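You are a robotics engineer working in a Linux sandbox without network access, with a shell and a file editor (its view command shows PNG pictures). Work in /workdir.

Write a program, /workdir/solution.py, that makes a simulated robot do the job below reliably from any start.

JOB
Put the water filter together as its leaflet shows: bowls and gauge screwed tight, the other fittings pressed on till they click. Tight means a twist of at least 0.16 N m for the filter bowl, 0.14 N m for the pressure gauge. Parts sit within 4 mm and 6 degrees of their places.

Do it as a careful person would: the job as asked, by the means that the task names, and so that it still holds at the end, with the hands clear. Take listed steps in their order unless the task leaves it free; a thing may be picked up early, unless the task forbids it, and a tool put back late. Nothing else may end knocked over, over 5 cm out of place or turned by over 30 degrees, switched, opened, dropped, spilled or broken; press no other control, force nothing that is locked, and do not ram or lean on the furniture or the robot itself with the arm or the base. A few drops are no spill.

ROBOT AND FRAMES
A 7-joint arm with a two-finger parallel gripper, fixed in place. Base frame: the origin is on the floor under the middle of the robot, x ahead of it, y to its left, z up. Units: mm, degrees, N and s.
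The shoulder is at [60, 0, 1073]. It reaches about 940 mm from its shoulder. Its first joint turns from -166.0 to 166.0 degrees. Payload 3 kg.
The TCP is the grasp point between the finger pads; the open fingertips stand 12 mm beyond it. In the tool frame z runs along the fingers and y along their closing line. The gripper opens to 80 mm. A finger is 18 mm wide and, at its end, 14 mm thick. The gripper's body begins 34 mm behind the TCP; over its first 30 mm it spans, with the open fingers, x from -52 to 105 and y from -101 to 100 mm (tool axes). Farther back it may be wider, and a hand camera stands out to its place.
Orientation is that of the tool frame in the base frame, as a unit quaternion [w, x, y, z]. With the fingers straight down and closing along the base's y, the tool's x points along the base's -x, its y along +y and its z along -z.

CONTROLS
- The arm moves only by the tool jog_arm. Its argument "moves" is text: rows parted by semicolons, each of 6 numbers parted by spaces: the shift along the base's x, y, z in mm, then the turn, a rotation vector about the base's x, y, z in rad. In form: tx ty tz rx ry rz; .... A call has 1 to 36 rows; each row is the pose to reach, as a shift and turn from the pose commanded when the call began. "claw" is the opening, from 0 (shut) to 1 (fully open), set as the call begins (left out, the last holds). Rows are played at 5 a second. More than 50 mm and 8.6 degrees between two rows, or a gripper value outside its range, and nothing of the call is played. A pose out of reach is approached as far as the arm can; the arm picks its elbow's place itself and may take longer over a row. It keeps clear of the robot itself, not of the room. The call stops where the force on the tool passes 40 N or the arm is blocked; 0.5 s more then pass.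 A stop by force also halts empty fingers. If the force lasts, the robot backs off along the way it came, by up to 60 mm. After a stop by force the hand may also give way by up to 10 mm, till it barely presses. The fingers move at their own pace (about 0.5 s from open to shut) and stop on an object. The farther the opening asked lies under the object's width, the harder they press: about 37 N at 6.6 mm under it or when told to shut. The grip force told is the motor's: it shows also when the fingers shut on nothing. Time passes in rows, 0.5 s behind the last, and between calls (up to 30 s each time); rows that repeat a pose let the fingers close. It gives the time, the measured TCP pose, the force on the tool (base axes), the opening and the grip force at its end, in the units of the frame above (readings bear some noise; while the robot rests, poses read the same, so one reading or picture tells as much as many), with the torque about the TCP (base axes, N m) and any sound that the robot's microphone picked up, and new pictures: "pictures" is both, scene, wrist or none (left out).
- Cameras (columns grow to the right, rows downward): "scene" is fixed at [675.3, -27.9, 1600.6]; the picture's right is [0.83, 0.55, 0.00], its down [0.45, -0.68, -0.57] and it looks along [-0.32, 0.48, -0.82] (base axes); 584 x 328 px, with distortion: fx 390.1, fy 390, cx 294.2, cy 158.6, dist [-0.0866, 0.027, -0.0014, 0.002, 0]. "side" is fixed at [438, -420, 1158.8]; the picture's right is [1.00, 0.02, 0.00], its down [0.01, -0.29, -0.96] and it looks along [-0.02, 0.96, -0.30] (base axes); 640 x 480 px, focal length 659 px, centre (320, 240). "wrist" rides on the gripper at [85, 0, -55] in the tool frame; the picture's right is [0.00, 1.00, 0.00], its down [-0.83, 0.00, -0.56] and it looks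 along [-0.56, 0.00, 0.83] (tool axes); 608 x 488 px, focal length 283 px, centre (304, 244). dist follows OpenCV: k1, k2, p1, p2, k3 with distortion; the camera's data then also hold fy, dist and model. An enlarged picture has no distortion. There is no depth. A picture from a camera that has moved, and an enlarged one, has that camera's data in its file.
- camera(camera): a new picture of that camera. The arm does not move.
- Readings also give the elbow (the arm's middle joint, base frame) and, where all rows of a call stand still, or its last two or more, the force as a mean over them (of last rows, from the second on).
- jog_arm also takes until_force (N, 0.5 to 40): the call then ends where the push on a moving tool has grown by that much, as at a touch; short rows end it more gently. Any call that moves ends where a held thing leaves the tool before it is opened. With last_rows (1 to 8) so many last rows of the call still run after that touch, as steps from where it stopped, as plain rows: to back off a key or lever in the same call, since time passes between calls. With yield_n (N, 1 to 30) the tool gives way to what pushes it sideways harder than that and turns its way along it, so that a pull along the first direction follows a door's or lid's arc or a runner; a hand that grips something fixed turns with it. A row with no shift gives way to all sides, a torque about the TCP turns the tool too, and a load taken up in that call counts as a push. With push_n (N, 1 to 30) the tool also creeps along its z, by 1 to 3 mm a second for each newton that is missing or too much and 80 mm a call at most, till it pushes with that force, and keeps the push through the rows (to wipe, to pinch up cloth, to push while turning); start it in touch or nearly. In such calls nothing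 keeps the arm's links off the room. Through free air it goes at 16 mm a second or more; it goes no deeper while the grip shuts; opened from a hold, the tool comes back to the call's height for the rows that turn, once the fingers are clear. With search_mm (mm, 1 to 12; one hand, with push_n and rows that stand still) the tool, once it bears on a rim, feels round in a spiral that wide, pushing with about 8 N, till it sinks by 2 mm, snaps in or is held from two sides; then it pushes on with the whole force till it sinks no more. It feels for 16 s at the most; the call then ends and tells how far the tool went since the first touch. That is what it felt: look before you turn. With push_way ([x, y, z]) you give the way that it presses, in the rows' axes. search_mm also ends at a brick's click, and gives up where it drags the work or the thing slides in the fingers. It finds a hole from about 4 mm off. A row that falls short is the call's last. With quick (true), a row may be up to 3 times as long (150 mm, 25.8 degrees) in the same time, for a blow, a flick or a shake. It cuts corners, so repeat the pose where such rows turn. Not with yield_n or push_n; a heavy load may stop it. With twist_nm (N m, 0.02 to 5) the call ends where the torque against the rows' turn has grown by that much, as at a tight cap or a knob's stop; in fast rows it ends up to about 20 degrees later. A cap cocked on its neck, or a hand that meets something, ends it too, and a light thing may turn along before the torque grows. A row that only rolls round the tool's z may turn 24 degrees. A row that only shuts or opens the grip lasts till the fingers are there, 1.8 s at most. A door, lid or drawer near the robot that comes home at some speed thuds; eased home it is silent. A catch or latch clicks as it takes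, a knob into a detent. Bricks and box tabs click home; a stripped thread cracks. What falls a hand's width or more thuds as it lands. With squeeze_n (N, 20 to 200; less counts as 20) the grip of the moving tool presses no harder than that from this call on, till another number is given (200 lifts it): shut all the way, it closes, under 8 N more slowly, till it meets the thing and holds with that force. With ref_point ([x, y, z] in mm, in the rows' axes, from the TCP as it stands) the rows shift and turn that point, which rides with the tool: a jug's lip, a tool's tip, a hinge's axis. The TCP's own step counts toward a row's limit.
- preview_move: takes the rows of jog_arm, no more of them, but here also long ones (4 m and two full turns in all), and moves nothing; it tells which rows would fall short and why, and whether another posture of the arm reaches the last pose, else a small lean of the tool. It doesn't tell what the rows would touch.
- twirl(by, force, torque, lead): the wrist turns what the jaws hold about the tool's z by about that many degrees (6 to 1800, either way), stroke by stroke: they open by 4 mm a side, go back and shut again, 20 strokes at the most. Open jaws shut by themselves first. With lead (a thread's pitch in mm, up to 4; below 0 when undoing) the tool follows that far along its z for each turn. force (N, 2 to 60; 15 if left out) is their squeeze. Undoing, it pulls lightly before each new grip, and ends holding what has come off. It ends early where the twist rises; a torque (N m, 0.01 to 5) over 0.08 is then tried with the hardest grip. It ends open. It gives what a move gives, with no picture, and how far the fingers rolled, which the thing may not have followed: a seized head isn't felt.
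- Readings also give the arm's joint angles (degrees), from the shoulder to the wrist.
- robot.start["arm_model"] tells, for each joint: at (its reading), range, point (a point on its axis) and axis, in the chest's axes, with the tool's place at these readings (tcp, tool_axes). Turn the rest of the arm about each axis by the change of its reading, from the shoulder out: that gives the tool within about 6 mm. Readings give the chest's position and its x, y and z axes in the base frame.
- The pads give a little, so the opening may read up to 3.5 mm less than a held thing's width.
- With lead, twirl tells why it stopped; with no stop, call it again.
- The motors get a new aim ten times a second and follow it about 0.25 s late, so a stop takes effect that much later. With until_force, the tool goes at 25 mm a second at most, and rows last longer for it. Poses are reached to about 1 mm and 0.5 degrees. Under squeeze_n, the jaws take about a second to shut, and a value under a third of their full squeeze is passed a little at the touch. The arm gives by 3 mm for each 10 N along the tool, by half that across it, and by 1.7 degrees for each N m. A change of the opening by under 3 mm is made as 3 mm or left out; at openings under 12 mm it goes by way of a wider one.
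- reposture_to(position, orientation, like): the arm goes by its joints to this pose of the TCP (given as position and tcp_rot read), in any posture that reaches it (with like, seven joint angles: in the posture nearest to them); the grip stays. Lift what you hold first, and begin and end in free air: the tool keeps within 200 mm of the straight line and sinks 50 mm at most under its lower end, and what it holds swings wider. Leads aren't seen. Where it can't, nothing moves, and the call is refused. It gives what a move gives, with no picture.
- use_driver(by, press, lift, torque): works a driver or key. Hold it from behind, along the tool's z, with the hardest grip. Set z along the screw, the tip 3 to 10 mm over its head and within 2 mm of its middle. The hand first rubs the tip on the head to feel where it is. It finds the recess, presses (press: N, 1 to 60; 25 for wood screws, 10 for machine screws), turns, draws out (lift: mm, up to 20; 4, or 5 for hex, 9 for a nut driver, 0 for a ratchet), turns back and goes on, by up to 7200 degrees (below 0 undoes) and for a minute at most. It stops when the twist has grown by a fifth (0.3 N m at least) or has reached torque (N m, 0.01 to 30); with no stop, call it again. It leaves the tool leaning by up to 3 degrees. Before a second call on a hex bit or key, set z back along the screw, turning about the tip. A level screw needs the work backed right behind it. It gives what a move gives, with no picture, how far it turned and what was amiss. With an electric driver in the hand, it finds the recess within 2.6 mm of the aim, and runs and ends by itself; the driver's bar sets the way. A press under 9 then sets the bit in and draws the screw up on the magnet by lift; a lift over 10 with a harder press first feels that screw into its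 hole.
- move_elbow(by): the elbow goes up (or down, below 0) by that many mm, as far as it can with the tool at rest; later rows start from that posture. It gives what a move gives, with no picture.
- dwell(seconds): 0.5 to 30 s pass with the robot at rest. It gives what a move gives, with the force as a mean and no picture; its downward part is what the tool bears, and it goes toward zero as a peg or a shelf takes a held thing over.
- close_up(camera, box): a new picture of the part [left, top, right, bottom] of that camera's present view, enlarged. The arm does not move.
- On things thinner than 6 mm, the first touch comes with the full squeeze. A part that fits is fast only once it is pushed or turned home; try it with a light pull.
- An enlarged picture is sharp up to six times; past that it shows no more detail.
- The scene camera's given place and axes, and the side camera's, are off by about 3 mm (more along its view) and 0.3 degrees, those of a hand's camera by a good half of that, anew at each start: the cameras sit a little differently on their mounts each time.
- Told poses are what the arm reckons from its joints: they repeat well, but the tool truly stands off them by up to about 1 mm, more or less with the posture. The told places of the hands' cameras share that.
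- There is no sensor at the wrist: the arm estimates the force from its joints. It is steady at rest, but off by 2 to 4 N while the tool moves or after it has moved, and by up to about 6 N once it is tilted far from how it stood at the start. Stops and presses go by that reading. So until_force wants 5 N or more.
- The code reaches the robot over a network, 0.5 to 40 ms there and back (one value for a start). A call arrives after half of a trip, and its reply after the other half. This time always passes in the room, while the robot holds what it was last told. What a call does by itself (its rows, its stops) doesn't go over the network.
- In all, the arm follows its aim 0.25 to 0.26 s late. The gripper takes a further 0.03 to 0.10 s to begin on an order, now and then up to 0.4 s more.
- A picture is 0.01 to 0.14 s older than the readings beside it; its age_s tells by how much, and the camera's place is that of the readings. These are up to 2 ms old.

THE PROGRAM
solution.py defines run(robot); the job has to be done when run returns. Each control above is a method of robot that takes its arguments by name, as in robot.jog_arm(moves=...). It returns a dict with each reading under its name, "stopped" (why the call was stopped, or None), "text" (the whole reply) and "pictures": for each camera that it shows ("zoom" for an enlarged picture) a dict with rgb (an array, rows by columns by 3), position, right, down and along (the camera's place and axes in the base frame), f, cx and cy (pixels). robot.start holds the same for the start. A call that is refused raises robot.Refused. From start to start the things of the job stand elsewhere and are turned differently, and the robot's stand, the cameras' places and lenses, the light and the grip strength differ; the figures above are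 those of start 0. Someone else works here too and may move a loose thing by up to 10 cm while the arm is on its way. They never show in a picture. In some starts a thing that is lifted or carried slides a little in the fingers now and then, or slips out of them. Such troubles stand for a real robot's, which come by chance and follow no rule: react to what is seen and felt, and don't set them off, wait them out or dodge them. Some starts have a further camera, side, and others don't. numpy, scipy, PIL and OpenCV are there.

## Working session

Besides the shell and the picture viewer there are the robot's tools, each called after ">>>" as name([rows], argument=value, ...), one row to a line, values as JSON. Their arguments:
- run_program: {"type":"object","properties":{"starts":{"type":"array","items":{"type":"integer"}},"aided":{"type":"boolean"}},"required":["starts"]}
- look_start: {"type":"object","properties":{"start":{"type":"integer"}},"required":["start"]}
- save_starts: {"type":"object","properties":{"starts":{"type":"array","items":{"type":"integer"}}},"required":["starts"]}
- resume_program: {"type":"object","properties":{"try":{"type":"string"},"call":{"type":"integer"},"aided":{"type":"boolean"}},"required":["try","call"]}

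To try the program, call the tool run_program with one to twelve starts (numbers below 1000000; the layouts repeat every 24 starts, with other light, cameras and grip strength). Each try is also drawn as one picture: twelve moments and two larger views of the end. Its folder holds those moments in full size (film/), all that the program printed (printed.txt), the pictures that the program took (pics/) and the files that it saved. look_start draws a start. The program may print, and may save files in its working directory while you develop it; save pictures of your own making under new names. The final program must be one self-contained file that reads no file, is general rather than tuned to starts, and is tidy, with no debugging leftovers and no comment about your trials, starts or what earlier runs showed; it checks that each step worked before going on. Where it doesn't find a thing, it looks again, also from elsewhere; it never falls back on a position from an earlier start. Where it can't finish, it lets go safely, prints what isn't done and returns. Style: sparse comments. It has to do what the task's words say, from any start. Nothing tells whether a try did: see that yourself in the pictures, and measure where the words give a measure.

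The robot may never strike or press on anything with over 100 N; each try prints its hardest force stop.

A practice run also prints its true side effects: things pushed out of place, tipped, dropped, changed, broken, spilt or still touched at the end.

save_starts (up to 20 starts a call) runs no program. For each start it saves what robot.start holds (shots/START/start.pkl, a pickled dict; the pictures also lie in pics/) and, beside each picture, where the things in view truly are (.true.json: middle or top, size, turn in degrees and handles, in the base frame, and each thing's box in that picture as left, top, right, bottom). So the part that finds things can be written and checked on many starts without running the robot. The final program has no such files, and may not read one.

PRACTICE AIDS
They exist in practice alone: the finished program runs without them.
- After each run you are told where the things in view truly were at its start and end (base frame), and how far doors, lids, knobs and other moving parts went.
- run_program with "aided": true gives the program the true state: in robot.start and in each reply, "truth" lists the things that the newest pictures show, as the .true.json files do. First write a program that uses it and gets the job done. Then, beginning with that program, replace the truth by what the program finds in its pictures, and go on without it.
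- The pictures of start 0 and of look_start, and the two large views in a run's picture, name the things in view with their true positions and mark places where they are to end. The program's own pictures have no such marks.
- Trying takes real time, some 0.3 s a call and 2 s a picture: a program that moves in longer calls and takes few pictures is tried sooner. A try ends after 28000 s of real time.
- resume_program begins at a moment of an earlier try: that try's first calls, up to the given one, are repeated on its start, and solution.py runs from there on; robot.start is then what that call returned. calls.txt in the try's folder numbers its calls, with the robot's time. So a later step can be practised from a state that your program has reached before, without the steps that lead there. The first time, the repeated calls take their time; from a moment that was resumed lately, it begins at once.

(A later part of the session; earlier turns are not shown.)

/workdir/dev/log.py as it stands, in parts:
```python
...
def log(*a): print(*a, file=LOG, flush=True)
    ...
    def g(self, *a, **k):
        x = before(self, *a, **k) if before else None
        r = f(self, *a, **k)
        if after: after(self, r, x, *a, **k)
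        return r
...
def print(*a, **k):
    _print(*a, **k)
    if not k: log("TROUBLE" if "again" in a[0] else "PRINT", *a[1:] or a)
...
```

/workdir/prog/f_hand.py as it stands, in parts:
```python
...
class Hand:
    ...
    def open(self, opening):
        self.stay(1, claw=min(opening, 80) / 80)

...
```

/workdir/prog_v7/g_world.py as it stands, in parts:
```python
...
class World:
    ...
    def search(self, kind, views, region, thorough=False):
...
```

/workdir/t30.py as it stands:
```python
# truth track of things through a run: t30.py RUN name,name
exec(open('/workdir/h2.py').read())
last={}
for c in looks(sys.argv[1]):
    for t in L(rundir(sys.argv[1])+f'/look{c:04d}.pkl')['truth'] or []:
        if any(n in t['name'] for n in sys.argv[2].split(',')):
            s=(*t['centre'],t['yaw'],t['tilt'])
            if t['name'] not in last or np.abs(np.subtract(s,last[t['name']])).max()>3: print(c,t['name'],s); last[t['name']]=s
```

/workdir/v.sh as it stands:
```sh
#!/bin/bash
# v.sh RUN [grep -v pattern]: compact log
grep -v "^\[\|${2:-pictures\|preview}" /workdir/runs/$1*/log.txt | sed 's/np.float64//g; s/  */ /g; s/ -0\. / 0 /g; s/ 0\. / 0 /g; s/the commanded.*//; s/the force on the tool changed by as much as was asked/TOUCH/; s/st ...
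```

>>> run_program(starts=[146,150,151,153,154,155,158,160,161,162,163,167], aided=true)

```text
start 146: the program ran to its end; ended at 1222 s after 587 calls; force stops 0; side effects: none; picture: runs/071_start146/film.png
truly, at the start (base frame, mm): filter base middle [548.0, -382.0, 770.0], turned 59.0 degrees; cartridge seal middle [605.0, -26.0, 736.0], turned -141.0 degrees; sediment cartridge middle [658.0, -196.0, 777.0], turned -176.0 degrees; cartridge seal middle [767.0, -277.0, 736.0], turned 43.0 degrees; carbon cartridge middle [612.0, -111.0, 777.0], turned 124.0 degrees; cartridge seal middle [699.0, -249.0, 736.0], turned 41.0 degrees; ceramic cartridge middle [699.0, -75.0, 777.0], turned -167.0 degrees; filter bowl middle [456.0, -600.0, 758.0], turned 73.0 degrees; filter bowl middle [319.0, -480.0, 758.0], turned 27.0 degrees; filter bowl middle [385.0, -363.0, 758.0], turned -98.0 degrees; inlet elbow middle [785.0, -168.0, 740.0], turned -26.0 degrees; pressure gauge middle [525.0, -33.0, 744.0], turned -124.0 degrees; drain cap middle [347.0, -137.0, 740.0], turned 37.0 degrees; tap knob middle [444.0, -164.0, 742.0], turned 159.0 degrees; filter spout middle [275.0, -312.0, 815.0], turned -135.0 degrees; jar lid middle [718.0, 5.0, 738.0], turned -45.0 degrees
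truly, at the end (base frame, mm): filter base middle [545.0, -404.0, 770.0], turned -132.0 degrees; cartridge seal middle [507.0, -484.0, 784.0], turned -66.0 degrees; sediment cartridge middle [621.0, -359.0, 837.0], turned 67.0 degrees; cartridge seal middle [564.0, -421.0, 784.0], turned -148.0 degrees; carbon cartridge middle [564.0, -421.0, 837.0], turned -83.0 degrees; cartridge seal middle [621.0, -359.0, 784.0], turned 29.0 degrees; ceramic cartridge middle [507.0, -484.0, 837.0], turned 90.0 degrees; filter bowl middle [622.0, -358.0, 828.0], turned -177.0 degrees; filter bowl middle [564.0, -421.0, 828.0], turned -87.0 degrees; filter bowl middle [507.0, -484.0, 828.0], turned 169.0 degrees; inlet elbow middle [589.0, -293.0, 778.0], turned -132.0 degrees; pressure gauge middle [549.0, -337.0, 776.0], turned 60.0 degrees; drain cap middle [514.0, -375.0, 772.0], turned -140.0 degrees; tap knob middle [479.0, -414.0, 774.0], turned -18.0 degrees; filter spout middle [424.0, -474.0, 836.0], turned -132.0 degrees; water filter leaflet middle [742.0, -522.0, 863.0], turned -135.0 degrees
The filter is put together.

start 150: the program ran to its end; ended at 1194 s after 578 calls; force stops 0; side effects: none; picture: runs/071_start150/film.png
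truly, at the start (base frame, mm): filter base middle [495.0, 361.0, 770.0], turned -45.0 degrees; cartridge seal middle [349.0, 154.0, 736.0], turned 124.0 degrees; sediment cartridge middle [534.0, 475.0, 777.0], turned -158.0 degrees; cartridge seal middle [431.0, 674.0, 736.0], turned -121.0 degrees; carbon cartridge middle [464.0, 559.0, 777.0], turned -64.0 degrees; cartridge seal middle [286.0, 278.0, 736.0], turned 14.0 degrees; ceramic cartridge middle [299.0, 346.0, 777.0], turned -132.0 degrees; filter bowl middle [679.0, 242.0, 758.0], turned 148.0 degrees; filter bowl middle [392.0, 288.0, 758.0], turned 123.0 degrees; filter bowl middle [644.0, 105.0, 758.0], turned 89.0 degrees; inlet elbow middle [189.0, 416.0, 740.0], turned -66.0 degrees; pressure gauge middle [385.0, 549.0, 744.0], turned 92.0 degrees; drain cap middle [568.0, 202.0, 740.0], turned -176.0 degrees; tap knob middle [366.0, 479.0, 742.0], turned 134.0 degrees; filter spout middle [485.0, 113.0, 815.0], turned -46.0 degrees; spout holder middle [483.0, 116.0, 743.0], turned -46.0 degrees
truly, at the end (base frame, mm): filter base middle [495.0, 359.0, 770.0], turned -44.0 degrees; cartridge seal middle [513.0, 377.0, 784.0], turned 49.0 degrees; sediment cartridge middle [453.0, 437.0, 837.0], turned -24.0 degrees; cartridge seal middle [453.0, 437.0, 784.0], turned -42.0 degrees; carbon cartridge middle [514.0, 378.0, 837.0], turned -123.0 degrees; cartridge seal middle [574.0, 318.0, 784.0], turned -2.0 degrees; ceramic cartridge middle [574.0, 318.0, 837.0], turned -42.0 degrees; filter bowl middle [452.0, 437.0, 828.0], turned 53.0 degrees; filter bowl middle [574.0, 318.0, 828.0], turned 8.0 degrees; filter bowl middle [513.0, 378.0, 828.0], turned 23.0 degrees; inlet elbow middle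 [386.0, 407.0, 778.0], turned -44.0 degrees; pressure gauge middle [428.0, 366.0, 776.0], turned 123.0 degrees; drain cap middle [466.0, 329.0, 772.0], turned 80.0 degrees; tap knob middle [503.0, 293.0, 774.0], turned -164.0 degrees; filter spout middle [561.0, 236.0, 836.0], turned -45.0 degrees; spout holder middle [482.0, 116.0, 743.0], turned -45.0 degrees
The filter is put together.

start 151: the program ran to its end; ended at 1196 s after 569 calls; force stops 0; side effects: none; picture: runs/071_start151/film.png
truly, at the start (base frame, mm): filter base middle [495.0, 502.0, 770.0], turned -45.0 degrees; cartridge seal middle [550.0, 626.0, 736.0], turned 116.0 degrees; sediment cartridge middle [300.0, 655.0, 777.0], turned 177.0 degrees; cartridge seal middle [448.0, 306.0, 736.0], turned 37.0 degrees; carbon cartridge middle [295.0, 554.0, 777.0], turned -23.0 degrees; cartridge seal middle [413.0, 746.0, 736.0], turned -48.0 degrees; ceramic cartridge middle [226.0, 455.0, 777.0], turned 108.0 degrees; filter bowl middle [739.0, 412.0, 758.0], turned 125.0 degrees; filter bowl middle [677.0, 320.0, 758.0], turned -174.0 degrees; filter bowl middle [596.0, 240.0, 758.0], turned 131.0 degrees; inlet elbow middle [400.0, 391.0, 740.0], turned 38.0 degrees; pressure gauge middle [405.0, 683.0, 744.0], turned 66.0 degrees; drain cap middle [330.0, 440.0, 740.0], turned 99.0 degrees; tap knob middle [626.0, 542.0, 742.0], turned -144.0 degrees; filter spout middle [496.0, 195.0, 815.0], turned -54.0 degrees; spout holder middle [494.0, 197.0, 743.0], turned -54.0 degrees
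truly, at the end (base frame, mm): filter base middle [496.0, 501.0, 770.0], turned -46.0 degrees; cartridge seal middle [456.0, 579.0, 784.0], turned -169.0 degrees; sediment cartridge middle [456.0, 580.0, 837.0], turned -169.0 degrees; cartridge seal middle [575.0, 458.0, 784.0], turned -164.0 degrees; carbon cartridge middle [516.0, 519.0, 837.0], turned 67.0 degrees; cartridge seal middle [515.0, 519.0, 784.0], turned -124.0 degrees; ceramic cartridge middle [575.0, 458.0, 837.0], turned -17.0 degrees; filter bowl middle [575.0, 458.0, 828.0], turned 3.0 degrees; filter bowl middle [455.0, 580.0, 828.0], turned -91.0 degrees; filter bowl middle [515.0, 519.0, 828.0], turned -15.0 degrees; inlet elbow middle [389.0, 550.0, 778.0], turned -45.0 degrees; pressure gauge middle [430.0, 508.0, 776.0], turned 110.0 degrees; drain cap middle [466.0, 471.0, 772.0], turned 55.0 degrees; tap knob middle [503.0, 434.0, 774.0], turned -173.0 degrees; filter spout middle [560.0, 376.0, 836.0], turned -45.0 degrees; spout holder middle [494.0, 198.0, 743.0], turned -53.0 degrees
The filter is put together.

start 153: the program ran to its end; ended at 1273 s after 597 calls; force stops 0; side effects: none; picture: runs/071_start153/film.png
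truly, at the start (base frame, mm): filter base middle [332.0, 502.0, 770.0], turned -42.0 degrees; cartridge seal middle [294.0, 802.0, 736.0], turned -138.0 degrees; sediment cartridge middle [211.0, 362.0, 777.0], turned 145.0 degrees; cartridge seal middle [229.0, 640.0, 736.0], turned 6.0 degrees; carbon cartridge middle [285.0, 709.0, 777.0], turned 121.0 degrees; cartridge seal middle [351.0, 328.0, 736.0], turned 163.0 degrees; ceramic cartridge middle [179.0, 483.0, 777.0], turned 175.0 degrees; filter bowl middle [575.0, 435.0, 758.0], turned 104.0 degrees; filter bowl middle [381.0, 643.0, 758.0], turned 119.0 degrees; filter bowl middle [463.0, 304.0, 758.0], turned 62.0 degrees; inlet elbow middle [143.0, 392.0, 740.0], turned 145.0 degrees; pressure gauge middle [134.0, 692.0, 744.0], turned 178.0 degrees; drain cap middle [477.0, 545.0, 740.0], turned 89.0 degrees; tap knob middle [128.0, 551.0, 742.0], turned 34.0 degrees; filter spout middle [332.0, 220.0, 815.0], turned -53.0 degrees; jar lid middle [31.0, 683.0, 738.0], turned 45.0 degrees
truly, at the end (base frame, mm): filter base middle [334.0, 502.0, 770.0], turned -43.0 degrees; cartridge seal middle [414.0, 463.0, 784.0], turned -75.0 degrees; sediment cartridge middle [289.0, 578.0, 837.0], turned -124.0 degrees; cartridge seal middle [351.0, 521.0, 784.0], turned 114.0 degrees; carbon cartridge middle [351.0, 521.0, 837.0], turned 79.0 degrees; cartridge seal middle [289.0, 578.0, 784.0], turned 179.0 degrees; ceramic cartridge middle [414.0, 463.0, 837.0], turned 75.0 degrees; filter bowl middle [289.0, 579.0, 828.0], turned -7.0 degrees; filter bowl middle [414.0, 463.0, 828.0], turned -12.0 degrees; filter bowl middle [351.0, 521.0, 828.0], turned -5.0 degrees; inlet elbow middle [224.0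, 546.0, 778.0], turned -43.0 degrees; pressure gauge middle [267.0, 506.0, 776.0], turned -165.0 degrees; drain cap middle [305.0, 471.0, 772.0], turned -44.0 degrees; tap knob middle [343.0, 436.0, 774.0], turned -158.0 degrees; filter spout middle [403.0, 381.0, 836.0], turned -42.0 degrees; spout holder middle [330.0, 223.0, 743.0], turned -53.0 degrees
The filter is put together.

start 154: the program ran to its end; ended at 1122 s after 522 calls; force stops 0; side effects: none; picture: runs/071_start154/film.png
truly, at the start (base frame, mm): filter base middle [492.0, 477.0, 770.0], turned 47.0 degrees; cartridge seal middle [322.0, 641.0, 736.0], turned 65.0 degrees; sediment cartridge middle [143.0, 542.0, 777.0], turned -172.0 degrees; cartridge seal middle [479.0, 716.0, 736.0], turned -170.0 degrees; carbon cartridge middle [413.0, 774.0, 777.0], turned 147.0 degrees; cartridge seal middle [503.0, 317.0, 736.0], turned 36.0 degrees; ceramic cartridge middle [337.0, 749.0, 777.0], turned 20.0 degrees; filter bowl middle [758.0, 430.0, 758.0], turned -179.0 degrees; filter bowl middle [637.0, 441.0, 758.0], turned 46.0 degrees; filter bowl middle [613.0, 235.0, 758.0], turned 92.0 degrees; inlet elbow middle [361.0, 579.0, 740.0], turned 180.0 degrees; pressure gauge middle [281.0, 508.0, 744.0], turned -99.0 degrees; drain cap middle [411.0, 223.0, 740.0], turned 115.0 degrees; tap knob middle [663.0, 298.0, 742.0], turned 169.0 degrees; filter spout middle [489.0, 240.0, 815.0], turned -45.0 degrees; spout holder middle [486.0, 242.0, 743.0], turned -45.0 degrees
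truly, at the end (base frame, mm): filter base middle [490.0, 475.0, 770.0], turned 48.0 degrees; cartridge seal middle [413.0, 429.0, 784.0], turned 81.0 degrees; sediment cartridge middle [413.0, 430.0, 837.0], turned 160.0 degrees; cartridge seal middle [470.0, 492.0, 784.0], turned -53.0 degrees; carbon cartridge middle [470.0, 492.0, 837.0], turned -75.0 degrees; cartridge seal middle [527.0, 554.0, 784.0], turned -99.0 degrees; ceramic cartridge middle [527.0, 554.0, 837.0], turned 113.0 degrees; filter bowl middle [527.0, 555.0, 828.0], turned -27.0 degrees; filter bowl middle [413.0, 429.0, 828.0], turned 11.0 degrees; filter bowl middle [470.0, 492.0, 828.0], turned -27.0 degrees; inlet elbow middle [446.0, 364.0, 778.0], turned 48.0 degrees; pressure gauge middle [486.0, 408.0, 776.0], turned 130.0 degrees; drain cap middle [521.0, 446.0, 772.0], turned -93.0 degrees; tap knob middle [556.0, 485.0, 774.0], turned -144.0 degrees; filter spout middle [610.0, 545.0, 836.0], turned 47.0 degrees; water filter leaflet middle [699.0, 706.0, 863.0], turned -45.0 degrees
The filter is put together.

start 155: the program ran to its end; ended at 1393 s after 647 calls; force stops 0; side effects: none; picture: runs/071_start155/film.png
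truly, at the start (base frame, mm): filter base middle [460.0, 537.0, 770.0], turned -45.0 degrees; cartridge seal middle [225.0, 540.0, 736.0], turned -36.0 degrees; sediment cartridge middle [305.0, 634.0, 777.0], turned -77.0 degrees; cartridge seal middle [276.0, 496.0, 736.0], turned 0.0 degrees; carbon cartridge middle [363.0, 791.0, 777.0], turned 83.0 degrees; cartridge seal middle [226.0, 647.0, 736.0], turned -133.0 degrees; ceramic cartridge middle [413.0, 421.0, 777.0], turned 38.0 degrees; filter bowl middle [629.0, 554.0, 758.0], turned 114.0 degrees; filter bowl middle [651.0, 403.0, 758.0], turned 40.0 degrees; filter bowl middle [545.0, 325.0, 758.0], turned 151.0 degrees; inlet elbow middle [420.0, 725.0, 740.0], turned -141.0 degrees; pressure gauge middle [289.0, 382.0, 744.0], turned -107.0 degrees; drain cap middle [382.0, 362.0, 740.0], turned -3.0 degrees; tap knob middle [549.0, 641.0, 742.0], turned -132.0 degrees; filter spout middle [426.0, 253.0, 815.0], turned -45.0 degrees; jar lid middle [137.0, 718.0, 738.0], turned 45.0 degrees
truly, at the end (base frame, mm): filter base middle [461.0, 535.0, 770.0], turned -46.0 degrees; cartridge seal middle [538.0, 493.0, 784.0], turned 98.0 degrees; sediment cartridge middle [420.0, 614.0, 837.0], turned 28.0 degrees; cartridge seal middle [479.0, 553.0, 784.0], turned 134.0 degrees; carbon cartridge middle [479.0, 553.0, 837.0], turned 172.0 degrees; cartridge seal middle [420.0, 614.0, 784.0], turned 30.0 degrees; ceramic cartridge middle [538.0, 493.0, 837.0], turned -69.0 degrees; filter bowl middle [539.0, 493.0, 828.0], turned -38.0 degrees; filter bowl middle [420.0, 614.0, 828.0], turned 179.0 degrees; filter bowl middle [479.0, 553.0, 828.0], turned -23.0 degrees; inlet elbow middle [353.0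, 585.0, 778.0], turned -45.0 degrees; pressure gauge middle [394.0, 543.0, 776.0], turned 56.0 degrees; drain cap middle [431.0, 506.0, 772.0], turned 137.0 degrees; tap knob middle [467.0, 469.0, 774.0], turned 60.0 degrees; filter spout middle [523.0, 410.0, 836.0], turned -46.0 degrees; spout holder middle [423.0, 255.0, 743.0], turned -45.0 degrees
Looking again: stopped in row 16: the arm was blocked (forearm on something outside); the commanded pose is now the measured one
Looking again: stopped in row 8: the held thing left the tool; the commanded pose is now the measured one
The filter is put together.

start 158: the program ran to its end; ended at 1329 s after 624 calls; force stops 0; side effects: none; picture: runs/071_start158/film.png
truly, at the start (base frame, mm): filter base middle [690.0, -21.0, 770.0], turned -96.0 degrees; cartridge seal middle [518.0, -29.0, 736.0], turned -159.0 degrees; sediment cartridge middle [816.0, -51.0, 777.0], turned 177.0 degrees; cartridge seal middle [452.0, 38.0, 736.0], turned -32.0 degrees; carbon cartridge middle [814.0, 217.0, 777.0], turned -102.0 degrees; cartridge seal middle [690.0, 204.0, 736.0], turned 108.0 degrees; ceramic cartridge middle [540.0, 119.0, 777.0], turned -141.0 degrees; filter bowl middle [781.0, -267.0, 758.0], turned 22.0 degrees; filter bowl middle [819.0, -118.0, 758.0], turned 125.0 degrees; filter bowl middle [616.0, -215.0, 758.0], turned -5.0 degrees; inlet elbow middle [461.0, 146.0, 740.0], turned 33.0 degrees; pressure gauge middle [489.0, 262.0, 744.0], turned 127.0 degrees; drain cap middle [825.0, 21.0, 740.0], turned -136.0 degrees; tap knob middle [514.0, 23.0, 742.0], turned 11.0 degrees; filter spout middle [485.0, -169.0, 815.0], turned -88.0 degrees; spout holder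 middle [485.0, -165.0, 743.0], turned -88.0 degrees
truly, at the end (base frame, mm): filter base middle [693.0, -22.0, 770.0], turned -96.0 degrees; cartridge seal middle [709.0, -109.0, 784.0], turned -131.0 degrees; sediment cartridge middle [728.0, 60.0, 837.0], turned 140.0 degrees; cartridge seal middle [718.0, -25.0, 784.0], turned -100.0 degrees; carbon cartridge middle [719.0, -25.0, 837.0], turned -34.0 degrees; cartridge seal middle [728.0, 59.0, 784.0], turned -118.0 degrees; ceramic cartridge middle [709.0, -109.0, 837.0], turned -25.0 degrees; filter bowl middle [728.0, 60.0, 828.0], turned -59.0 degrees; filter bowl middle [709.0, -109.0, 828.0], turned -25.0 degrees; filter bowl middle [718.0, -25.0, 828.0], turned -65.0 degrees; inlet elbow middle [663.0, 93.0, 778.0], turned -97.0 degrees; pressure gauge middle [657.0, 35.0, 776.0], turned -103.0 degrees; drain cap middle [651.0, -17.0, 772.0], turned -21.0 degrees; tap knob middle [645.0, -69.0, 774.0], turned -115.0 degrees; filter spout middle [635.0, -149.0, 836.0], turned -97.0 degrees; spout holder middle [483.0, -165.0, 743.0], turned -87.0 degrees
Looking again: not to be seen: pressure gauge
Looking again: not to be seen: pressure gauge
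The filter is put together.

start 160: the program ran to its end; ended at 1246 s after 581 calls; force stops 0; side effects: none; picture: runs/071_start160/film.png
truly, at the start (base frame, mm): filter base middle [424.0, 573.0, 770.0], turned -45.0 degrees; cartridge seal middle [337.0, 818.0, 736.0], turned -101.0 degrees; sediment cartridge middle [176.0, 685.0, 777.0], turned -98.0 degrees; cartridge seal middle [227.0, 429.0, 736.0], turned -46.0 degrees; carbon cartridge middle [296.0, 695.0, 777.0], turned -61.0 degrees; cartridge seal middle [520.0, 663.0, 736.0], turned 39.0 degrees; ceramic cartridge middle [153.0, 508.0, 777.0], turned -87.0 degrees; filter bowl middle [451.0, 385.0, 758.0], turned -48.0 degrees; filter bowl middle [315.0, 488.0, 758.0], turned -53.0 degrees; filter bowl middle [638.0, 526.0, 758.0], turned 99.0 degrees; inlet elbow middle [157.0, 595.0, 740.0], turned 25.0 degrees; pressure gauge middle [115.0, 642.0, 744.0], turned 170.0 degrees; drain cap middle [354.0, 383.0, 740.0], turned 139.0 degrees; tap knob middle [287.0, 345.0, 742.0], turned -32.0 degrees; filter spout middle [412.0, 275.0, 815.0], turned -51.0 degrees; jar lid middle [102.0, 754.0, 738.0], turned 45.0 degrees
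truly, at the end (base frame, mm): filter base middle [426.0, 573.0, 770.0], turned -44.0 degrees; cartridge seal middle [505.0, 534.0, 784.0], turned 125.0 degrees; sediment cartridge middle [383.0, 650.0, 837.0], turned 161.0 degrees; cartridge seal middle [444.0, 592.0, 784.0], turned 164.0 degrees; carbon cartridge middle [444.0, 593.0, 837.0], turned 46.0 degrees; cartridge seal middle [382.0, 650.0, 784.0], turned 148.0 degrees; ceramic cartridge middle [505.0, 534.0, 837.0], turned -71.0 degrees; filter bowl middle [505.0, 533.0, 828.0], turned -88.0 degrees; filter bowl middle [444.0, 592.0, 828.0], turned 2.0 degrees; filter bowl middle [382.0, 651.0, 828.0], turned -139.0 degrees; inlet elbow middle [317.0, 619.0, 778.0], turned -44.0 degrees; pressure gauge middle [359.0, 579.0, 776.0], turned 37.0 degrees; drain cap middle [397.0, 543.0, 772.0], turned -70.0 degrees; tap knob middle [434.0, 507.0, 774.0], turned 166.0 degrees; filter spout middle [493.0, 451.0, 836.0], turned -44.0 degrees; spout holder middle [410.0, 278.0, 743.0], turned -51.0 degrees
The filter is put together.

start 161: the program ran to its end; ended at 1685 s after 759 calls; force stops 0; side effects: none; picture: runs/071_start161/film.png
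truly, at the start (base frame, mm): filter base middle [460.0, 467.0, 770.0], turned -45.0 degrees; cartridge seal middle [521.0, 608.0, 736.0], turned -120.0 degrees; sediment cartridge middle [347.0, 354.0, 777.0], turned 174.0 degrees; cartridge seal middle [622.0, 503.0, 736.0], turned 32.0 degrees; carbon cartridge middle [253.0, 572.0, 777.0], turned 149.0 degrees; cartridge seal middle [368.0, 601.0, 736.0], turned 138.0 degrees; ceramic cartridge middle [310.0, 623.0, 777.0], turned 61.0 degrees; filter bowl middle [719.0, 396.0, 758.0], turned 123.0 degrees; filter bowl middle [600.0, 357.0, 758.0], turned 44.0 degrees; filter bowl middle [555.0, 220.0, 758.0], turned -71.0 degrees; inlet elbow middle [418.0, 708.0, 740.0], turned 101.0 degrees; pressure gauge middle [270.0, 481.0, 744.0], turned 76.0 degrees; drain cap middle [422.0, 335.0, 740.0], turned -178.0 degrees; tap knob middle [323.0, 423.0, 742.0], turned -22.0 degrees; filter spout middle [426.0, 210.0, 815.0], turned -33.0 degrees; spout holder middle [423.0, 212.0, 743.0], turned -33.0 degrees
truly, at the end (base frame, mm): filter base middle [452.0, 479.0, 796.0], turned -54.0 degrees; cartridge seal middle [413.0, 556.0, 768.0], turned 122.0 degrees; sediment cartridge middle [456.0, 587.0, 760.0], turned 130.0 degrees; cartridge seal middle [464.0, 488.0, 768.0], turned 131.0 degrees; carbon cartridge middle [507.0, 521.0, 760.0], turned 126.0 degrees; ceramic cartridge middle [558.0, 452.0, 760.0], turned 131.0 degrees; filter bowl middle [547.0, 444.0, 764.0], turned -55.0 degrees; filter bowl middle [447.0, 581.0, 764.0], turned -74.0 degrees; filter bowl middle [497.0, 512.0, 764.0], turned -63.0 degrees; inlet elbow middle [418.0, 708.0, 740.0], turned 101.0 degrees; pressure gauge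 middle [430.0, 528.0, 837.0], turned 34.0 degrees; drain cap middle [422.0, 335.0, 740.0], turned -178.0 degrees; tap knob middle [323.0, 423.0, 742.0], turned -22.0 degrees; filter spout middle [426.0, 210.0, 815.0], turned -33.0 degrees
Looking again: stopped in row 8: the held thing left the tool; the commanded pose is now the measured one
Looking again: the pressure gauge doesn't tighten
Looking again: the filter base isn't where it was
Looking again: stopped in row 6: the held thing left the tool; the commanded pose is now the measured one
Looking again: the base isn't to be seen
Looking again: the base isn't to be seen
Looking again: the base isn't to be seen
Looking again: the base isn't to be seen
Looking again: the base isn't to be seen
Looking again: the base isn't to be seen
Looking again: the base isn't to be seen
Looking again: the base isn't to be seen
Not done: pressure gauge, drain cap, tap knob, inlet elbow, spout

start 162: the program ran to its end; ended at 1076 s after 530 calls; force stops 1, the hardest at 40 N; side effects: none; picture: runs/071_start162/film.png
truly, at the start (base frame, mm): filter base middle [495.0, 502.0, 770.0], turned -45.0 degrees; cartridge seal middle [557.0, 609.0, 736.0], turned -170.0 degrees; sediment cartridge middle [319.0, 459.0, 777.0], turned -3.0 degrees; cartridge seal middle [366.0, 685.0, 736.0], turned 32.0 degrees; carbon cartridge middle [669.0, 504.0, 777.0], turned 167.0 degrees; cartridge seal middle [301.0, 653.0, 736.0], turned 93.0 degrees; ceramic cartridge middle [258.0, 499.0, 777.0], turned -56.0 degrees; filter bowl middle [743.0, 415.0, 758.0], turned -12.0 degrees; filter bowl middle [651.0, 357.0, 758.0], turned -46.0 degrees; filter bowl middle [579.0, 283.0, 758.0], turned -40.0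 degrees; inlet elbow middle [220.0, 557.0, 740.0], turned 54.0 degrees; pressure gauge middle [373.0, 411.0, 744.0], turned 38.0 degrees; drain cap middle [273.0, 698.0, 740.0], turned 25.0 degrees; tap knob middle [243.0, 425.0, 742.0], turned 140.0 degrees; filter spout middle [487.0, 234.0, 815.0], turned -27.0 degrees; spout holder middle [484.0, 236.0, 743.0], turned -27.0 degrees
truly, at the end (base frame, mm): filter base middle [495.0, 501.0, 770.0], turned -45.0 degrees; cartridge seal middle [453.0, 579.0, 784.0], turned 99.0 degrees; sediment cartridge middle [454.0, 579.0, 837.0], turned 43.0 degrees; cartridge seal middle [514.0, 520.0, 784.0], turned 4.0 degrees; carbon cartridge middle [514.0, 520.0, 837.0], turned -163.0 degrees; cartridge seal middle [574.0, 460.0, 784.0], turned 64.0 degrees; ceramic cartridge middle [575.0, 460.0, 837.0], turned 169.0 degrees; filter bowl middle [574.0, 460.0, 828.0], turned -55.0 degrees; filter bowl middle [514.0, 520.0, 828.0], turned -14.0 degrees; filter bowl middle [453.0, 580.0, 828.0], turned -90.0 degrees; inlet elbow middle [387.0, 549.0, 778.0], turned -45.0 degrees; pressure gauge middle [429.0, 508.0, 776.0], turned -36.0 degrees; drain cap middle [466.0, 471.0, 772.0], turned -66.0 degrees; tap knob middle [503.0, 435.0, 774.0], turned 6.0 degrees; filter spout middle [561.0, 378.0, 836.0], turned -45.0 degrees; spout holder middle [485.0, 237.0, 743.0], turned -28.0 degrees
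Looking again: stopped in row 2: the force on the tool passed its limit at 40 N (the readings are from after the stop); the commanded pose is now the measured one
The filter is put together.

start 163: the program ran to its end; ended at 1193 s after 577 calls; force stops 0; side effects: none; picture: runs/071_start163/film.png
truly, at the start (base frame, mm): filter base middle [389.0, 608.0, 770.0], turned -45.0 degrees; cartridge seal middle [140.0, 706.0, 736.0], turned 44.0 degrees; sediment cartridge middle [397.0, 791.0, 777.0], turned 20.0 degrees; cartridge seal middle [166.0, 758.0, 736.0], turned 76.0 degrees; carbon cartridge middle [240.0, 769.0, 777.0], turned -61.0 degrees; cartridge seal middle [167.0, 648.0, 736.0], turned 159.0 degrees; ceramic cartridge middle [52.0, 669.0, 777.0], turned -58.0 degrees; filter bowl middle [594.0, 520.0, 758.0], turned -37.0 degrees; filter bowl middle [510.0, 670.0, 758.0], turned 104.0 degrees; filter bowl middle [478.0, 399.0, 796.0], turned 23.0 degrees; inlet elbow middle [325.0, 467.0, 740.0], turned 163.0 degrees; pressure gauge middle [285.0, 515.0, 744.0], turned 49.0 degrees; drain cap middle [223.0, 447.0, 740.0], turned 179.0 degrees; tap knob middle [251.0, 562.0, 742.0], turned 117.0 degrees; filter spout middle [388.0, 311.0, 815.0], turned -36.0 degrees; spout holder middle [385.0, 313.0, 743.0], turned -36.0 degrees
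truly, at the end (base frame, mm): filter base middle [390.0, 606.0, 770.0], turned -45.0 degrees; cartridge seal middle [409.0, 625.0, 784.0], turned 149.0 degrees; sediment cartridge middle [349.0, 684.0, 837.0], turned -76.0 degrees; cartridge seal middle [349.0, 684.0, 784.0], turned -29.0 degrees; carbon cartridge middle [409.0, 624.0, 837.0], turned -135.0 degrees; cartridge seal middle [468.0, 565.0, 784.0], turned -156.0 degrees; ceramic cartridge middle [468.0, 564.0, 837.0], turned 120.0 degrees; filter bowl middle [469.0, 564.0, 828.0], turned 90.0 degrees; filter bowl middle [349.0, 684.0, 828.0], turned -117.0 degrees; filter bowl middle [409.0, 624.0, 828.0], turned -22.0 degrees; inlet elbow middle [282.0, 654.0, 778.0], turned -37.0 degrees; pressure gauge middle [324.0, 613.0, 776.0], turned -10.0 degrees; drain cap middle [361.0, 576.0, 772.0], turned 16.0 degrees; tap knob middle [397.0, 539.0, 774.0], turned 162.0 degrees; filter spout middle [455.0, 482.0, 836.0], turned -45.0 degrees; spout holder middle [385.0, 315.0, 743.0], turned -37.0 degrees
Not done: inlet elbow (clicked on askew)

start 167: the program ran to its end; ended at 1261 s after 643 calls; force stops 0; side effects: none; picture: runs/071_start167/film.png
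truly, at the start (base frame, mm): filter base middle [443.0, 650.0, 770.0], turned -68.0 degrees; cartridge seal middle [290.0, 481.0, 736.0], turned -48.0 degrees; sediment cartridge middle [127.0, 734.0, 777.0], turned -53.0 degrees; cartridge seal middle [212.0, 752.0, 736.0], turned 41.0 degrees; carbon cartridge middle [317.0, 827.0, 777.0], turned -157.0 degrees; cartridge seal middle [227.0, 535.0, 736.0], turned 124.0 degrees; ceramic cartridge middle [76.0, 694.0, 777.0], turned -168.0 degrees; filter bowl middle [660.0, 523.0, 758.0], turned 68.0 degrees; filter bowl middle [416.0, 443.0, 758.0], turned -4.0 degrees; filter bowl middle [566.0, 428.0, 758.0], turned 112.0 degrees; inlet elbow middle [160.0, 678.0, 740.0], turned 4.0 degrees; pressure gauge middle [300.0, 565.0, 744.0], turned -99.0 degrees; drain cap middle [117.0, 559.0, 740.0], turned -30.0 degrees; tap knob middle [162.0, 526.0, 742.0], turned 27.0 degrees; filter spout middle [396.0, 297.0, 815.0], turned -43.0 degrees; spout holder middle [393.0, 299.0, 743.0], turned -43.0 degrees
truly, at the end (base frame, mm): filter base middle [444.0, 651.0, 770.0], turned -68.0 degrees; cartridge seal middle [437.0, 739.0, 784.0], turned 34.0 degrees; sediment cartridge middle [437.0, 740.0, 837.0], turned -1.0 degrees; cartridge seal middle [468.0, 661.0, 784.0], turned -12.0 degrees; carbon cartridge middle [467.0, 661.0, 837.0], turned 164.0 degrees; cartridge seal middle [499.0, 582.0, 784.0], turned 60.0 degrees; ceramic cartridge middle [499.0, 582.0, 837.0], turned 169.0 degrees; filter bowl middle [499.0, 581.0, 828.0], turned -49.0 degrees; filter bowl middle [437.0, 739.0, 828.0], turned -173.0 degrees; filter bowl middle [468.0, 660.0, 828.0], turned -38.0 degrees; inlet elbow middle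 [364.0, 738.0, 778.0], turned -68.0 degrees; pressure gauge middle [385.0, 684.0, 776.0], turned 118.0 degrees; drain cap middle [405.0, 635.0, 772.0], turned -174.0 degrees; tap knob middle [424.0, 587.0, 774.0], turned -170.0 degrees; filter spout middle [454.0, 511.0, 836.0], turned -68.0 degrees; spout holder middle [393.0, 299.0, 743.0], turned -43.0 degrees
Looking again: stopped in row 12: the held thing left the tool; the commanded pose is now the measured one
Looking again: stopped in row 5: the held thing left the tool; the commanded pose is now the measured one
Looking again: the inlet elbow wasn't caught
The filter is put together.
```

```bash
cd /workdir; W=175 ./v.sh 071_start161 | awk '/take pressure gauge/{p=1} p' | awk '!/#.*\{\} p\[[-0-9. ]* 1[01][0-9][0-9]\.[0-9]\]/' | sed 's/ q\[[-0-9 ]*\]//' > tmp/o.txt; grep -n -v "^ #" tmp/o.txt | head -40; sed -n 1,45p tmp/o.txt | grep "^ #"
```

```text
1:take pressure gauge at [271.1 481.3 744.1] -> seat cost 1.6 lean 1514 grip 0
4: follow pressure gauge True score 0.75 share 0.63 moved [ 0.8 -0.6 0 ] 0.0 err [ 1.8 -0.3 0.1] tilt 0.0/0 yaw 0.0/76.0
7:deliver pressure gauge seat
9: base True score 0.76 share 0.39 moved [ 1.5 -0.6 0 ] 0.1 err [ 1.7 -1. 0 ] tilt 0.0/0 yaw -44.9/-45.0
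11: base True score 0.69 share 0.23 moved [0.2 0.4 0 ] 0.0 err [ 1.8 -0.6 0 ] tilt 0.0/0 yaw -44.9/-45.0
12: in hand: err [ 1.3 -0.7 0.1] tilt 0.2/0 yaw 30.2/-134.0
16:screw pressure gauge
20: base True score 0.74 share 0.31 moved [ 0.2 -0.2 0 ] 0.1 err [ 2. -0.8 0 ] tilt 0.0/0 yaw -44.9/-45.0
228:TROUBLE the pressure gauge doesnt tighten
232:survey
233: base True score 0.67 share 0.50 moved [-0.3 0 0 ] 0.1 err [ 0.7 -0.8 0 ] tilt 0.0/0 yaw -45.0/-45.0
234: refind pressure gauge True doubts 1 moved [-0.8 -0.1 0 ] 0.0 err [ 0.8 -1. 6.1] tilt 0.0/0 yaw -44.9/-135.0
235: missing [] leaflets 1
236:take pressure gauge at [394.8 474. 782.1] -> seat cost 2.9 lean 2222 grip 1
239: follow pressure gauge True score 0.64 share 0.42 moved [-4.1 -2.5 0 ] 0.0 err [-3.4 -3.5 6.1] tilt 0.0/0 yaw -44.9/-135.0
242:deliver pressure gauge seat
244: base False score 0.04 share 0.40 moved [0. 0 0.] 0.0 err [ 7.6 -3.3 -41. ] tilt 0.0/28 yaw -45.0/-40.0
245:TROUBLE the filter base isnt where it was
248:TROUBLE row 6: the held thing left the tool; 
252:survey
253: base False score 0.06 share 0.50 moved [0. 0 0.] 0.0 err [ 9.6 -11.3 -26. ] tilt 0.0/96 yaw -45.0/-54.0
254: base False score 0.08 share 1.77 moved [0. 0 0.] 0.0 err [ 9.6 -11.3 -26. ] tilt 0.0/96 yaw -45.0/-54.0
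255:TROUBLE the base isnt to be seen
258:survey
259: base False score 0.11 share 0.43 moved [0. 0 0.] 0.0 err [ 9.6 -11.3 -26. ] tilt 0.0/96 yaw -45.0/-54.0
260: base False score 0.07 share 1.78 moved [0. 0 0.] 0.0 err [ 9.6 -11.3 -26. ] tilt 0.0/96 yaw -45.0/-54.0
261:TROUBLE the base isnt to be seen
264:survey
265: base False score 0.09 share 0.47 moved [0. 0 0.] 0.0 err [ 9.6 -11.3 -26. ] tilt 0.0/96 yaw -45.0/-54.0
266: base False score 0.09 share 1.85 moved [0. 0 0.] 0.0 err [ 9.6 -11.3 -26. ] tilt 0.0/96 yaw -45.0/-54.0
267:TROUBLE the base isnt to be seen
270:survey
271: base False score 0.08 share 0.41 moved [0. 0 0.] 0.0 err [ 9.6 -11.3 -26. ] tilt 0.0/96 yaw -45.0/-54.0
272: base False score 0.07 share 1.56 moved [0. 0 0.] 0.0 err [ 9.6 -11.3 -26. ] tilt 0.0/96 yaw -45.0/-54.0
273:TROUBLE the base isnt to be seen
276:survey
277: base False score 0.10 share 0.42 moved [0. 0 0.] 0.0 err [ 9.6 -11.3 -26. ] tilt 0.0/96 yaw -45.0/-54.0
278: base False score 0.08 share 1.82 moved [0. 0 0.] 0.0 err [ 9.6 -11.3 -26. ] tilt 0.0/96 yaw -45.0/-54.0
279:TROUBLE the base isnt to be seen
282:survey
 #381 n1 {claw: 0.5} p[539.0 426.2 939.4] F[-2.1 -0.1 0.6] w40.3 g0 
 #383 n12 {} p[271.8 482.9 817.7] F[0.0 0.1 0.4] w40.3 g0 
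 #385 n15 {uf: 8} p[272.4 482.0 749.8] F[-0.5 -0.6 -0.2] w40.3 g0 
 #386 n4 {claw: 0 squeeze_n: 60} p[272.3 482.0 749.7] F[-0.4 -0.7 0.0] w30.0 g42 
 #388 n36 {} p[392.6 474.0 866.2] F[-2.6 -0.4 0.1] w30.0 g42 
 #390 n14 {uf: 8} p[394.1 473.8 805.6] F[-2.4 -0.3 1.1] w30.0 g42 
 #392 n8 {uf: 6} p[393.6 473.5 787.9] F[-2.7 -1.2 1.8] w30.0 g42 row 8: TOUCH; 
 #393 n1 {claw: 0.5} p[394.3 474.2 788.0] F[-2.7 -1.3 2.0] w40.0 g0 
 #394 n3 {} p[393.9 473.9 847.4] F[-2.6 -0.2 0.4] w40.0 g0 
 #395 n1 {claw: 0.5} p[394.0 474.1 847.4] F[-2.6 -0.1 0.5] w40.0 g0 
 #397 n8 {} p[395.7 473.1 879.8] F[-3.5 -0.4 0.6] w40.0 g0 
 #398 n6 {uf: 10} p[395.3 473.8 851.2] F[-1.7 0.1 2.0] w40.0 g0 
 #400 n13 {uf: 8} p[394.7 471.8 791.8] F[-2.1 -0.2 1.4] w40.0 g0 
 #401 n4 {claw: 0 squeeze_n: 30} p[394.1 471.9 791.7] F[-4.8 0.3 1.8] w29.6 g25 
 #402 n7 {twist_nm: 0.45} p[392.9 473.5 791.8] F[-6.3 0.4 1.7] w29.6 g26 
 #403 n1 {claw: 0.5} p[392.8 473.2 791.6] F[-2.3 0.0 1.4] w39.6 g0 
 #404 n7 {} p[395.3 472.0 792.1] F[-3.2 -0.8 1.0] w39.6 g0 
 #405 n4 {claw: 0 squeeze_n: 30} p[394.4 472.5 791.8] F[-5.8 -0.7 1.4] w29.2 g25 
 #406 n7 {twist_nm: 0.45} p[393.7 473.7 791.9] F[-0.9 1.4 1.0] w29.2 g25 
 #407 n1 {claw: 0.5} p[393.9 473.1 791.7] F[-0.5 -1.0 1.3] w40.3 g0 
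 #408 n7 {} p[395.1 472.1 791.8] F[-2.1 0.1 2.0] w40.3 g0 
 #409 n4 {claw: 0 squeeze_n: 30} p[394.7 472.2 791.9] F[-1.1 -0.4 0.5] w29.6 g28 
 #410 n7 {twist_nm: 0.45} p[393.9 473.3 792.0] F[-1.7 -0.5 3.5] w29.6 g29 
 #411 n1 {claw: 0.5} p[393.8 473.3 790.8] F[-2.4 0.4 0.8] w39.6 g0 
 #412 n7 {} p[394.5 471.9 791.7] F[-2.9 0.3 2.0] w39.6 g0 
 #413 n4 {claw: 0 squeeze_n: 30} p[394.5 471.8 791.6] F[-3.2 -0.2 1.4] w29.2 g25 
 #414 n7 {twist_nm: 0.45} p[393.6 473.3 791.4] F[-5.0 0.7 2.6] w29.2 g26 
 #415 n1 {claw: 0.5} p[393.7 473.2 790.3] F[-2.0 -0.5 1.0] w40.0 g0 
 #416 n8 {} p[394.6 472.3 790.9] F[-2.0 0.0 0.8] w40.0 g0 
 #417 n4 {claw: 0 squeeze_n: 30} p[394.7 472.0 791.1] F[-1.8 0.6 0.7] w29.6 g28 
 #418 n7 {twist_nm: 0.45} p[393.8 473.4 790.9] F[-2.8 -1.7 4.1] w29.6 g28 
 #419 n1 {claw: 0.5} p[394.0 473.0 789.9] F[-1.4 -1.2 1.8] w39.6 g0 
 #420 n8 {} p[395.0 472.3 790.8] F[-2.3 -0.4 0.9] w39.6 g0 
 #421 n4 {claw: 0 squeeze_n: 30} p[394.8 472.3 790.7] F[-2.4 -0.2 0.9] w29.2 g28 
 #422 n7 {twist_nm: 0.45} p[394.0 473.3 790.7] F[-1.7 -0.9 3.9] w29.2 g28 
 #423 n1 {claw: 0.5} p[393.9 473.2 790.3] F[-2.2 0.0 2.1] w40.0 g0 
 #424 n7 {} p[395.4 472.3 790.6] F[-3.8 0.8 1.1] w40.0 g0 
```

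```bash
cd /workdir && sed -n 46,251p tmp/o.txt | grep "twist_nm" | sed 's/{twist_nm: 0.45} //' | awk 'NR%3==0' | cut -c1-100; sed -n 225,251p tmp/o.txt | cut -c1-150; grep "twist_nm" runs/071_start161/log.txt | tail -42 | sed 's/.* Tz\([-0-9.]*\) .*q\[.*, \([-0-9]*\)\]/\1:\2/' | tr '\n' ' '; python3 t30.py 071_start161 "pressure gauge"
```

```text
 #434 n7 p[394.4 473.3 789.9] F[-2.0 -1.8 4.1] w29.6 g28 
 #446 n7 p[394.3 473.4 789.3] F[-2.3 -0.5 3.1] w29.2 g25 
 #458 n7 p[394.3 473.3 787.8] F[-2.0 -1.0 3.1] w29.2 g25 
 #470 n7 p[394.3 472.9 787.8] F[-1.4 -1.3 4.3] w29.6 g28 
 #482 n35 p[393.2 473.2 786.2] F[-3.1 0.1 5.0] w29.2 g26 
 #494 n35 p[394.5 472.8 786.4] F[-1.6 0.8 1.1] w29.2 g23 row 12: the torque grew by the amount asked
 #506 n35 p[393.8 472.0 786.5] F[-2.2 0.6 1.4] w29.2 g24 row 13: the torque grew by the amount asked
 #518 n35 p[393.2 473.1 785.9] F[-2.3 -0.7 0.9] w29.2 g24 
 #530 n35 p[393.6 472.1 786.2] F[-1.6 1.0 1.7] w29.2 g23 row 15: the torque grew by the amount asked
 #542 n35 p[393.2 473.3 786.0] F[-1.9 -1.2 1.0] w29.2 g27 
 #554 n35 p[394.2 472.6 786.3] F[-3.0 0.2 0.5] w29.2 g24 row 12: the torque grew by the amount asked
 #566 n35 p[393.3 473.1 786.2] F[-3.4 -2.6 1.4] w29.2 g24 
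 #578 n35 p[394.7 473.3 786.6] F[-1.8 1.5 2.5] w29.2 g25 row 22: the torque grew by the amount asked
 #590 n35 p[394.5 472.8 786.3] F[-2.1 1.1 1.6] w29.2 g24 row 12: the torque grew by the amount asked
 #602 n35 p[394.3 472.3 786.3] F[-2.1 -0.6 0.8] w29.2 g24 row 12: the torque grew by the amount aske
 #604 n3 {} p[394.3 472.6 786.0] F[-2.2 0.6 0.7] w40.3 g0 
 #605 n4 {claw: 0 squeeze_n: 30} p[394.8 472.4 786.2] F[-2.3 0.5 0.6] w29.6 g28 
 #606 n35 {twist_nm: 0.45} p[393.5 473.5 786.0] F[-1.8 0.0 1.6] w29.2 g24 
TROUBLE the pressure gauge doesnt tighten
 #607 n3 {} p[393.5 473.5 786.0] F[-1.7 0.0 1.4] w29.2 g23 
 #608 n1 {claw: 0.49} p[393.5 473.5 786.0] F[-2.4 0.1 1.5] w39.2 g0 
 #610 n1 {position: [393.7732280573875 473.62838078594365 1110.0] like: [54.8094018257949 3.9653454718101404 0.0 107.75692199374483 -0.094576969519279
survey
 base True score 0.67 share 0.50 moved [-0.3 0 0 ] 0.1 err [ 0.7 -0.8 0 ] tilt 0.0/0 yaw -45.0/-45.0
 refind pressure gauge True doubts 1 moved [-0.8 -0.1 0 ] 0.0 err [ 0.8 -1. 6.1] tilt 0.0/0 yaw -44.9/-135.0
 missing [] leaflets 1
take pressure gauge at [394.8 474. 782.1] -> seat cost 2.9 lean 2222 grip 1
 #623 n1 {claw: 0.5} p[337.5 352.3 1099.9] F[-4.0 -0.2 1.5] w39.2 g0 
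 #625 n28 {} p[394.0 473.9 858.2] F[-2.4 0.2 1.1] w39.2 g0 
 follow pressure gauge True score 0.64 share 0.42 moved [-4.1 -2.5 0 ] 0.0 err [-3.4 -3.5 6.1] tilt 0.0/0 yaw -44.9/-135.0
 #627 n15 {uf: 8} p[390.1 471.6 792.2] F[-3.3 0.5 0.5] w39.2 g0 
 #628 n4 {claw: 0 squeeze_n: 60} p[390.3 471.1 792.0] F[-2.3 -1.1 1.0] w28.5 g42 
deliver pressure gauge seat
 #630 n5 {} p[394.3 474.7 858.1] F[-4.7 0.4 -10.5] w28.5 g42 
 base False score 0.04 share 0.40 moved [0. 0 0.] 0.0 err [ 7.6 -3.3 -41. ] tilt 0.0/28 yaw -45.0/-40.0
TROUBLE the filter base isnt where it was
 #632 n3 {} p[394.8 474.9 858.6] F[-4.1 0.6 -11.1] w28.5 g42 
 #633 n11 {} p[395.2 474.8 958.6] F[-2.7 -0.1 0.9] w0.0 g30 row 6: the held thing left the tool; 
TROUBLE row 6: the held thing left the tool; 
 #634 n3 {} p[395.3 475.0 958.9] F[-2.1 -0.5 0.7] w0.0 g30 
 #635 n1 {claw: 0.12} p[395.3 474.9 958.8] F[-2.1 -0.7 0.8] w10.0 g0 
 #637 n1 {position: [395.2 474.8 1110.0] like: [54.76104466427552 4.277249145477805 0.0 107.3604491172234 -0.09453819201531895 68.30957991798937 59.96
0.07:39  0.08:40  0.22:40  0.03:38  0.15:39  0.02:38  0.1:38  0.1:39  0.15:37  -0.04:38  0.29:38  0.03:0 stopped in row 11: the torque grew by the amount asked; the commanded pose is now the measured one 0.0:16 stopped in row 22: the torque grew by the amount asked; the commanded pose is now the measured one 0.07:2 stopped in row 12: the torque grew by the amount asked; the commanded pose is now the measured one -0.02:2 stopped in row 12: the torque grew by the amount asked; the commanded pose is now the measured one 0.43:37  -0.01:4 stopped in row 13: the torque grew by the amount asked; the commanded pose is now the measured one 0.33:38  0.0:19 stopped in row 22: the torque grew by the amount asked; the commanded pose is now the measured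 one 0.35:39  0.38:39  0.35:39  -0.07:8 stopped in row 15: the torque grew by the amount asked; the commanded pose is now the measured one 0.27:40  -0.05:20 stopped in row 22: the torque grew by the amount asked; the commanded pose is now the measured one 0.23:40  -0.2:8 stopped in row 14: the torque grew by the amount asked; the commanded pose is now the measured one -0.14:21 stopped in row 23: the torque grew by the amount asked; the commanded pose is now the measured one 0.07:7 stopped in row 12: the torque grew by the amount asked; the commanded pose is now the measured one -0.1:20 stopped in row 21: the torque grew by the amount asked; the commanded pose is now the measured one 0.27:41  0.31:42  -0.15:6 stopped in row 11: the torque grew by the amount asked; the commanded pose is now the measured one -0.09:23 stopped in row 23: the torque grew by the amount asked; the commanded pose is now the measured one 0.01:22 stopped in row 22: the torque grew by the amount asked; the commanded pose is now the measured one 0.37:42  0.25:43  0.0:8 stopped in row 12: the torque grew by the amount asked; the commanded pose is now the measured one 0.26:43  0.44:43  0.02:9 stopped in row 12: the torque grew by the amount asked; the commanded pose is now the measured one 0.32:43  6 pressure gauge (270.0, 481.0, 744.0, 76.0, 0)
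389 pressure gauge (393.0, 475.0, 860.0, -134.0, 0)
391 pressure gauge (394.0, 475.0, 800.0, -134.0, 0)
399 pressure gauge (393.0, 475.0, 782.0, -135.0, 0)
613 pressure gauge (394.0, 475.0, 776.0, -135.0, 0)
631 pressure gauge (395.0, 476.0, 843.0, -126.0, 28)
640 pressure gauge (430.0, 528.0, 837.0, 34.0, 96)
```

```bash
cd /workdir && python3 - <<'E'
import glob,re,collections
out=collections.defaultdict(list)
for f in sorted(glob.glob('/workdir/runs/0[4-7]*/log.txt')):
    cur=None
    for l in open(f):
        if l.startswith('screw '): cur=l.split()[-1]; g=[]; tz=[]; st=[]
        elif cur and 'twist_nm' in l:
            g.append(int(re.search(r' g(\d+)',l)[1])); m=re.search(r'row (\d+): the torque',l); st.append(int(m[1]) if m else 0)
        elif l.startswith('  screwed') and cur:
            out[cur].append((int(l.split()[1]),min(g[-3:]),[s for s in st if s],f[14:26])); cur=None
for k,v in out.items():
    full=720 if k=='bowl' else 1080
    print(k,len(v),'g range',min(x[1] for x in v),max(x[1] for x in v),'turned',sorted(x[0] for x in v)[::max(1,len(v)//12)])
    print(' last stop rows',collections.Counter(x[2][-1] for x in v))
    for x in v:
        if abs(x[0]-full)>22 or len(x[2])>2: print('  ',x)
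E
```

```text
bowl 110 g range 20 26 turned [716, 718, 719, 719, 720, 720, 721, 721, 722, 723, 724, 727, 737]
 last stop rows Counter({3: 86, 2: 12, 4: 7, 6: 2, 5: 2, 9: 1})
   (719, 23, [21, 9, 2], '044_start239')
   (720, 23, [31, 16, 2], '048_start118')
   (720, 23, [33, 14, 3], '071_start154')
gauge 35 g range 24 33 turned [1071, 1073, 1079, 1080, 1082, 1083, 1084, 1084, 1085, 1086, 1088, 1088, 1091, 1097, 1099, 1105, 1154, 1181]
 last stop rows Counter({3: 20, 4: 5, 6: 3, 5: 3, 7: 2, 8: 2})
   (1181, 24, [20, 12, 12, 14, 3], '044_start209')
   (1162, 28, [3, 3, 4], '044_start218')
   (1154, 26, [22, 11, 3, 10, 3], '044_start234')
   (1087, 26, [25, 11, 3], '048_start113')
   (1105, 28, [31, 7], '048_start116')
   (1138, 28, [23, 12, 3], '066_start125')
   (1086, 24, [3, 26, 6], '066_start132')
   (1084, 28, [9, 11, 3], '071_start163')
```

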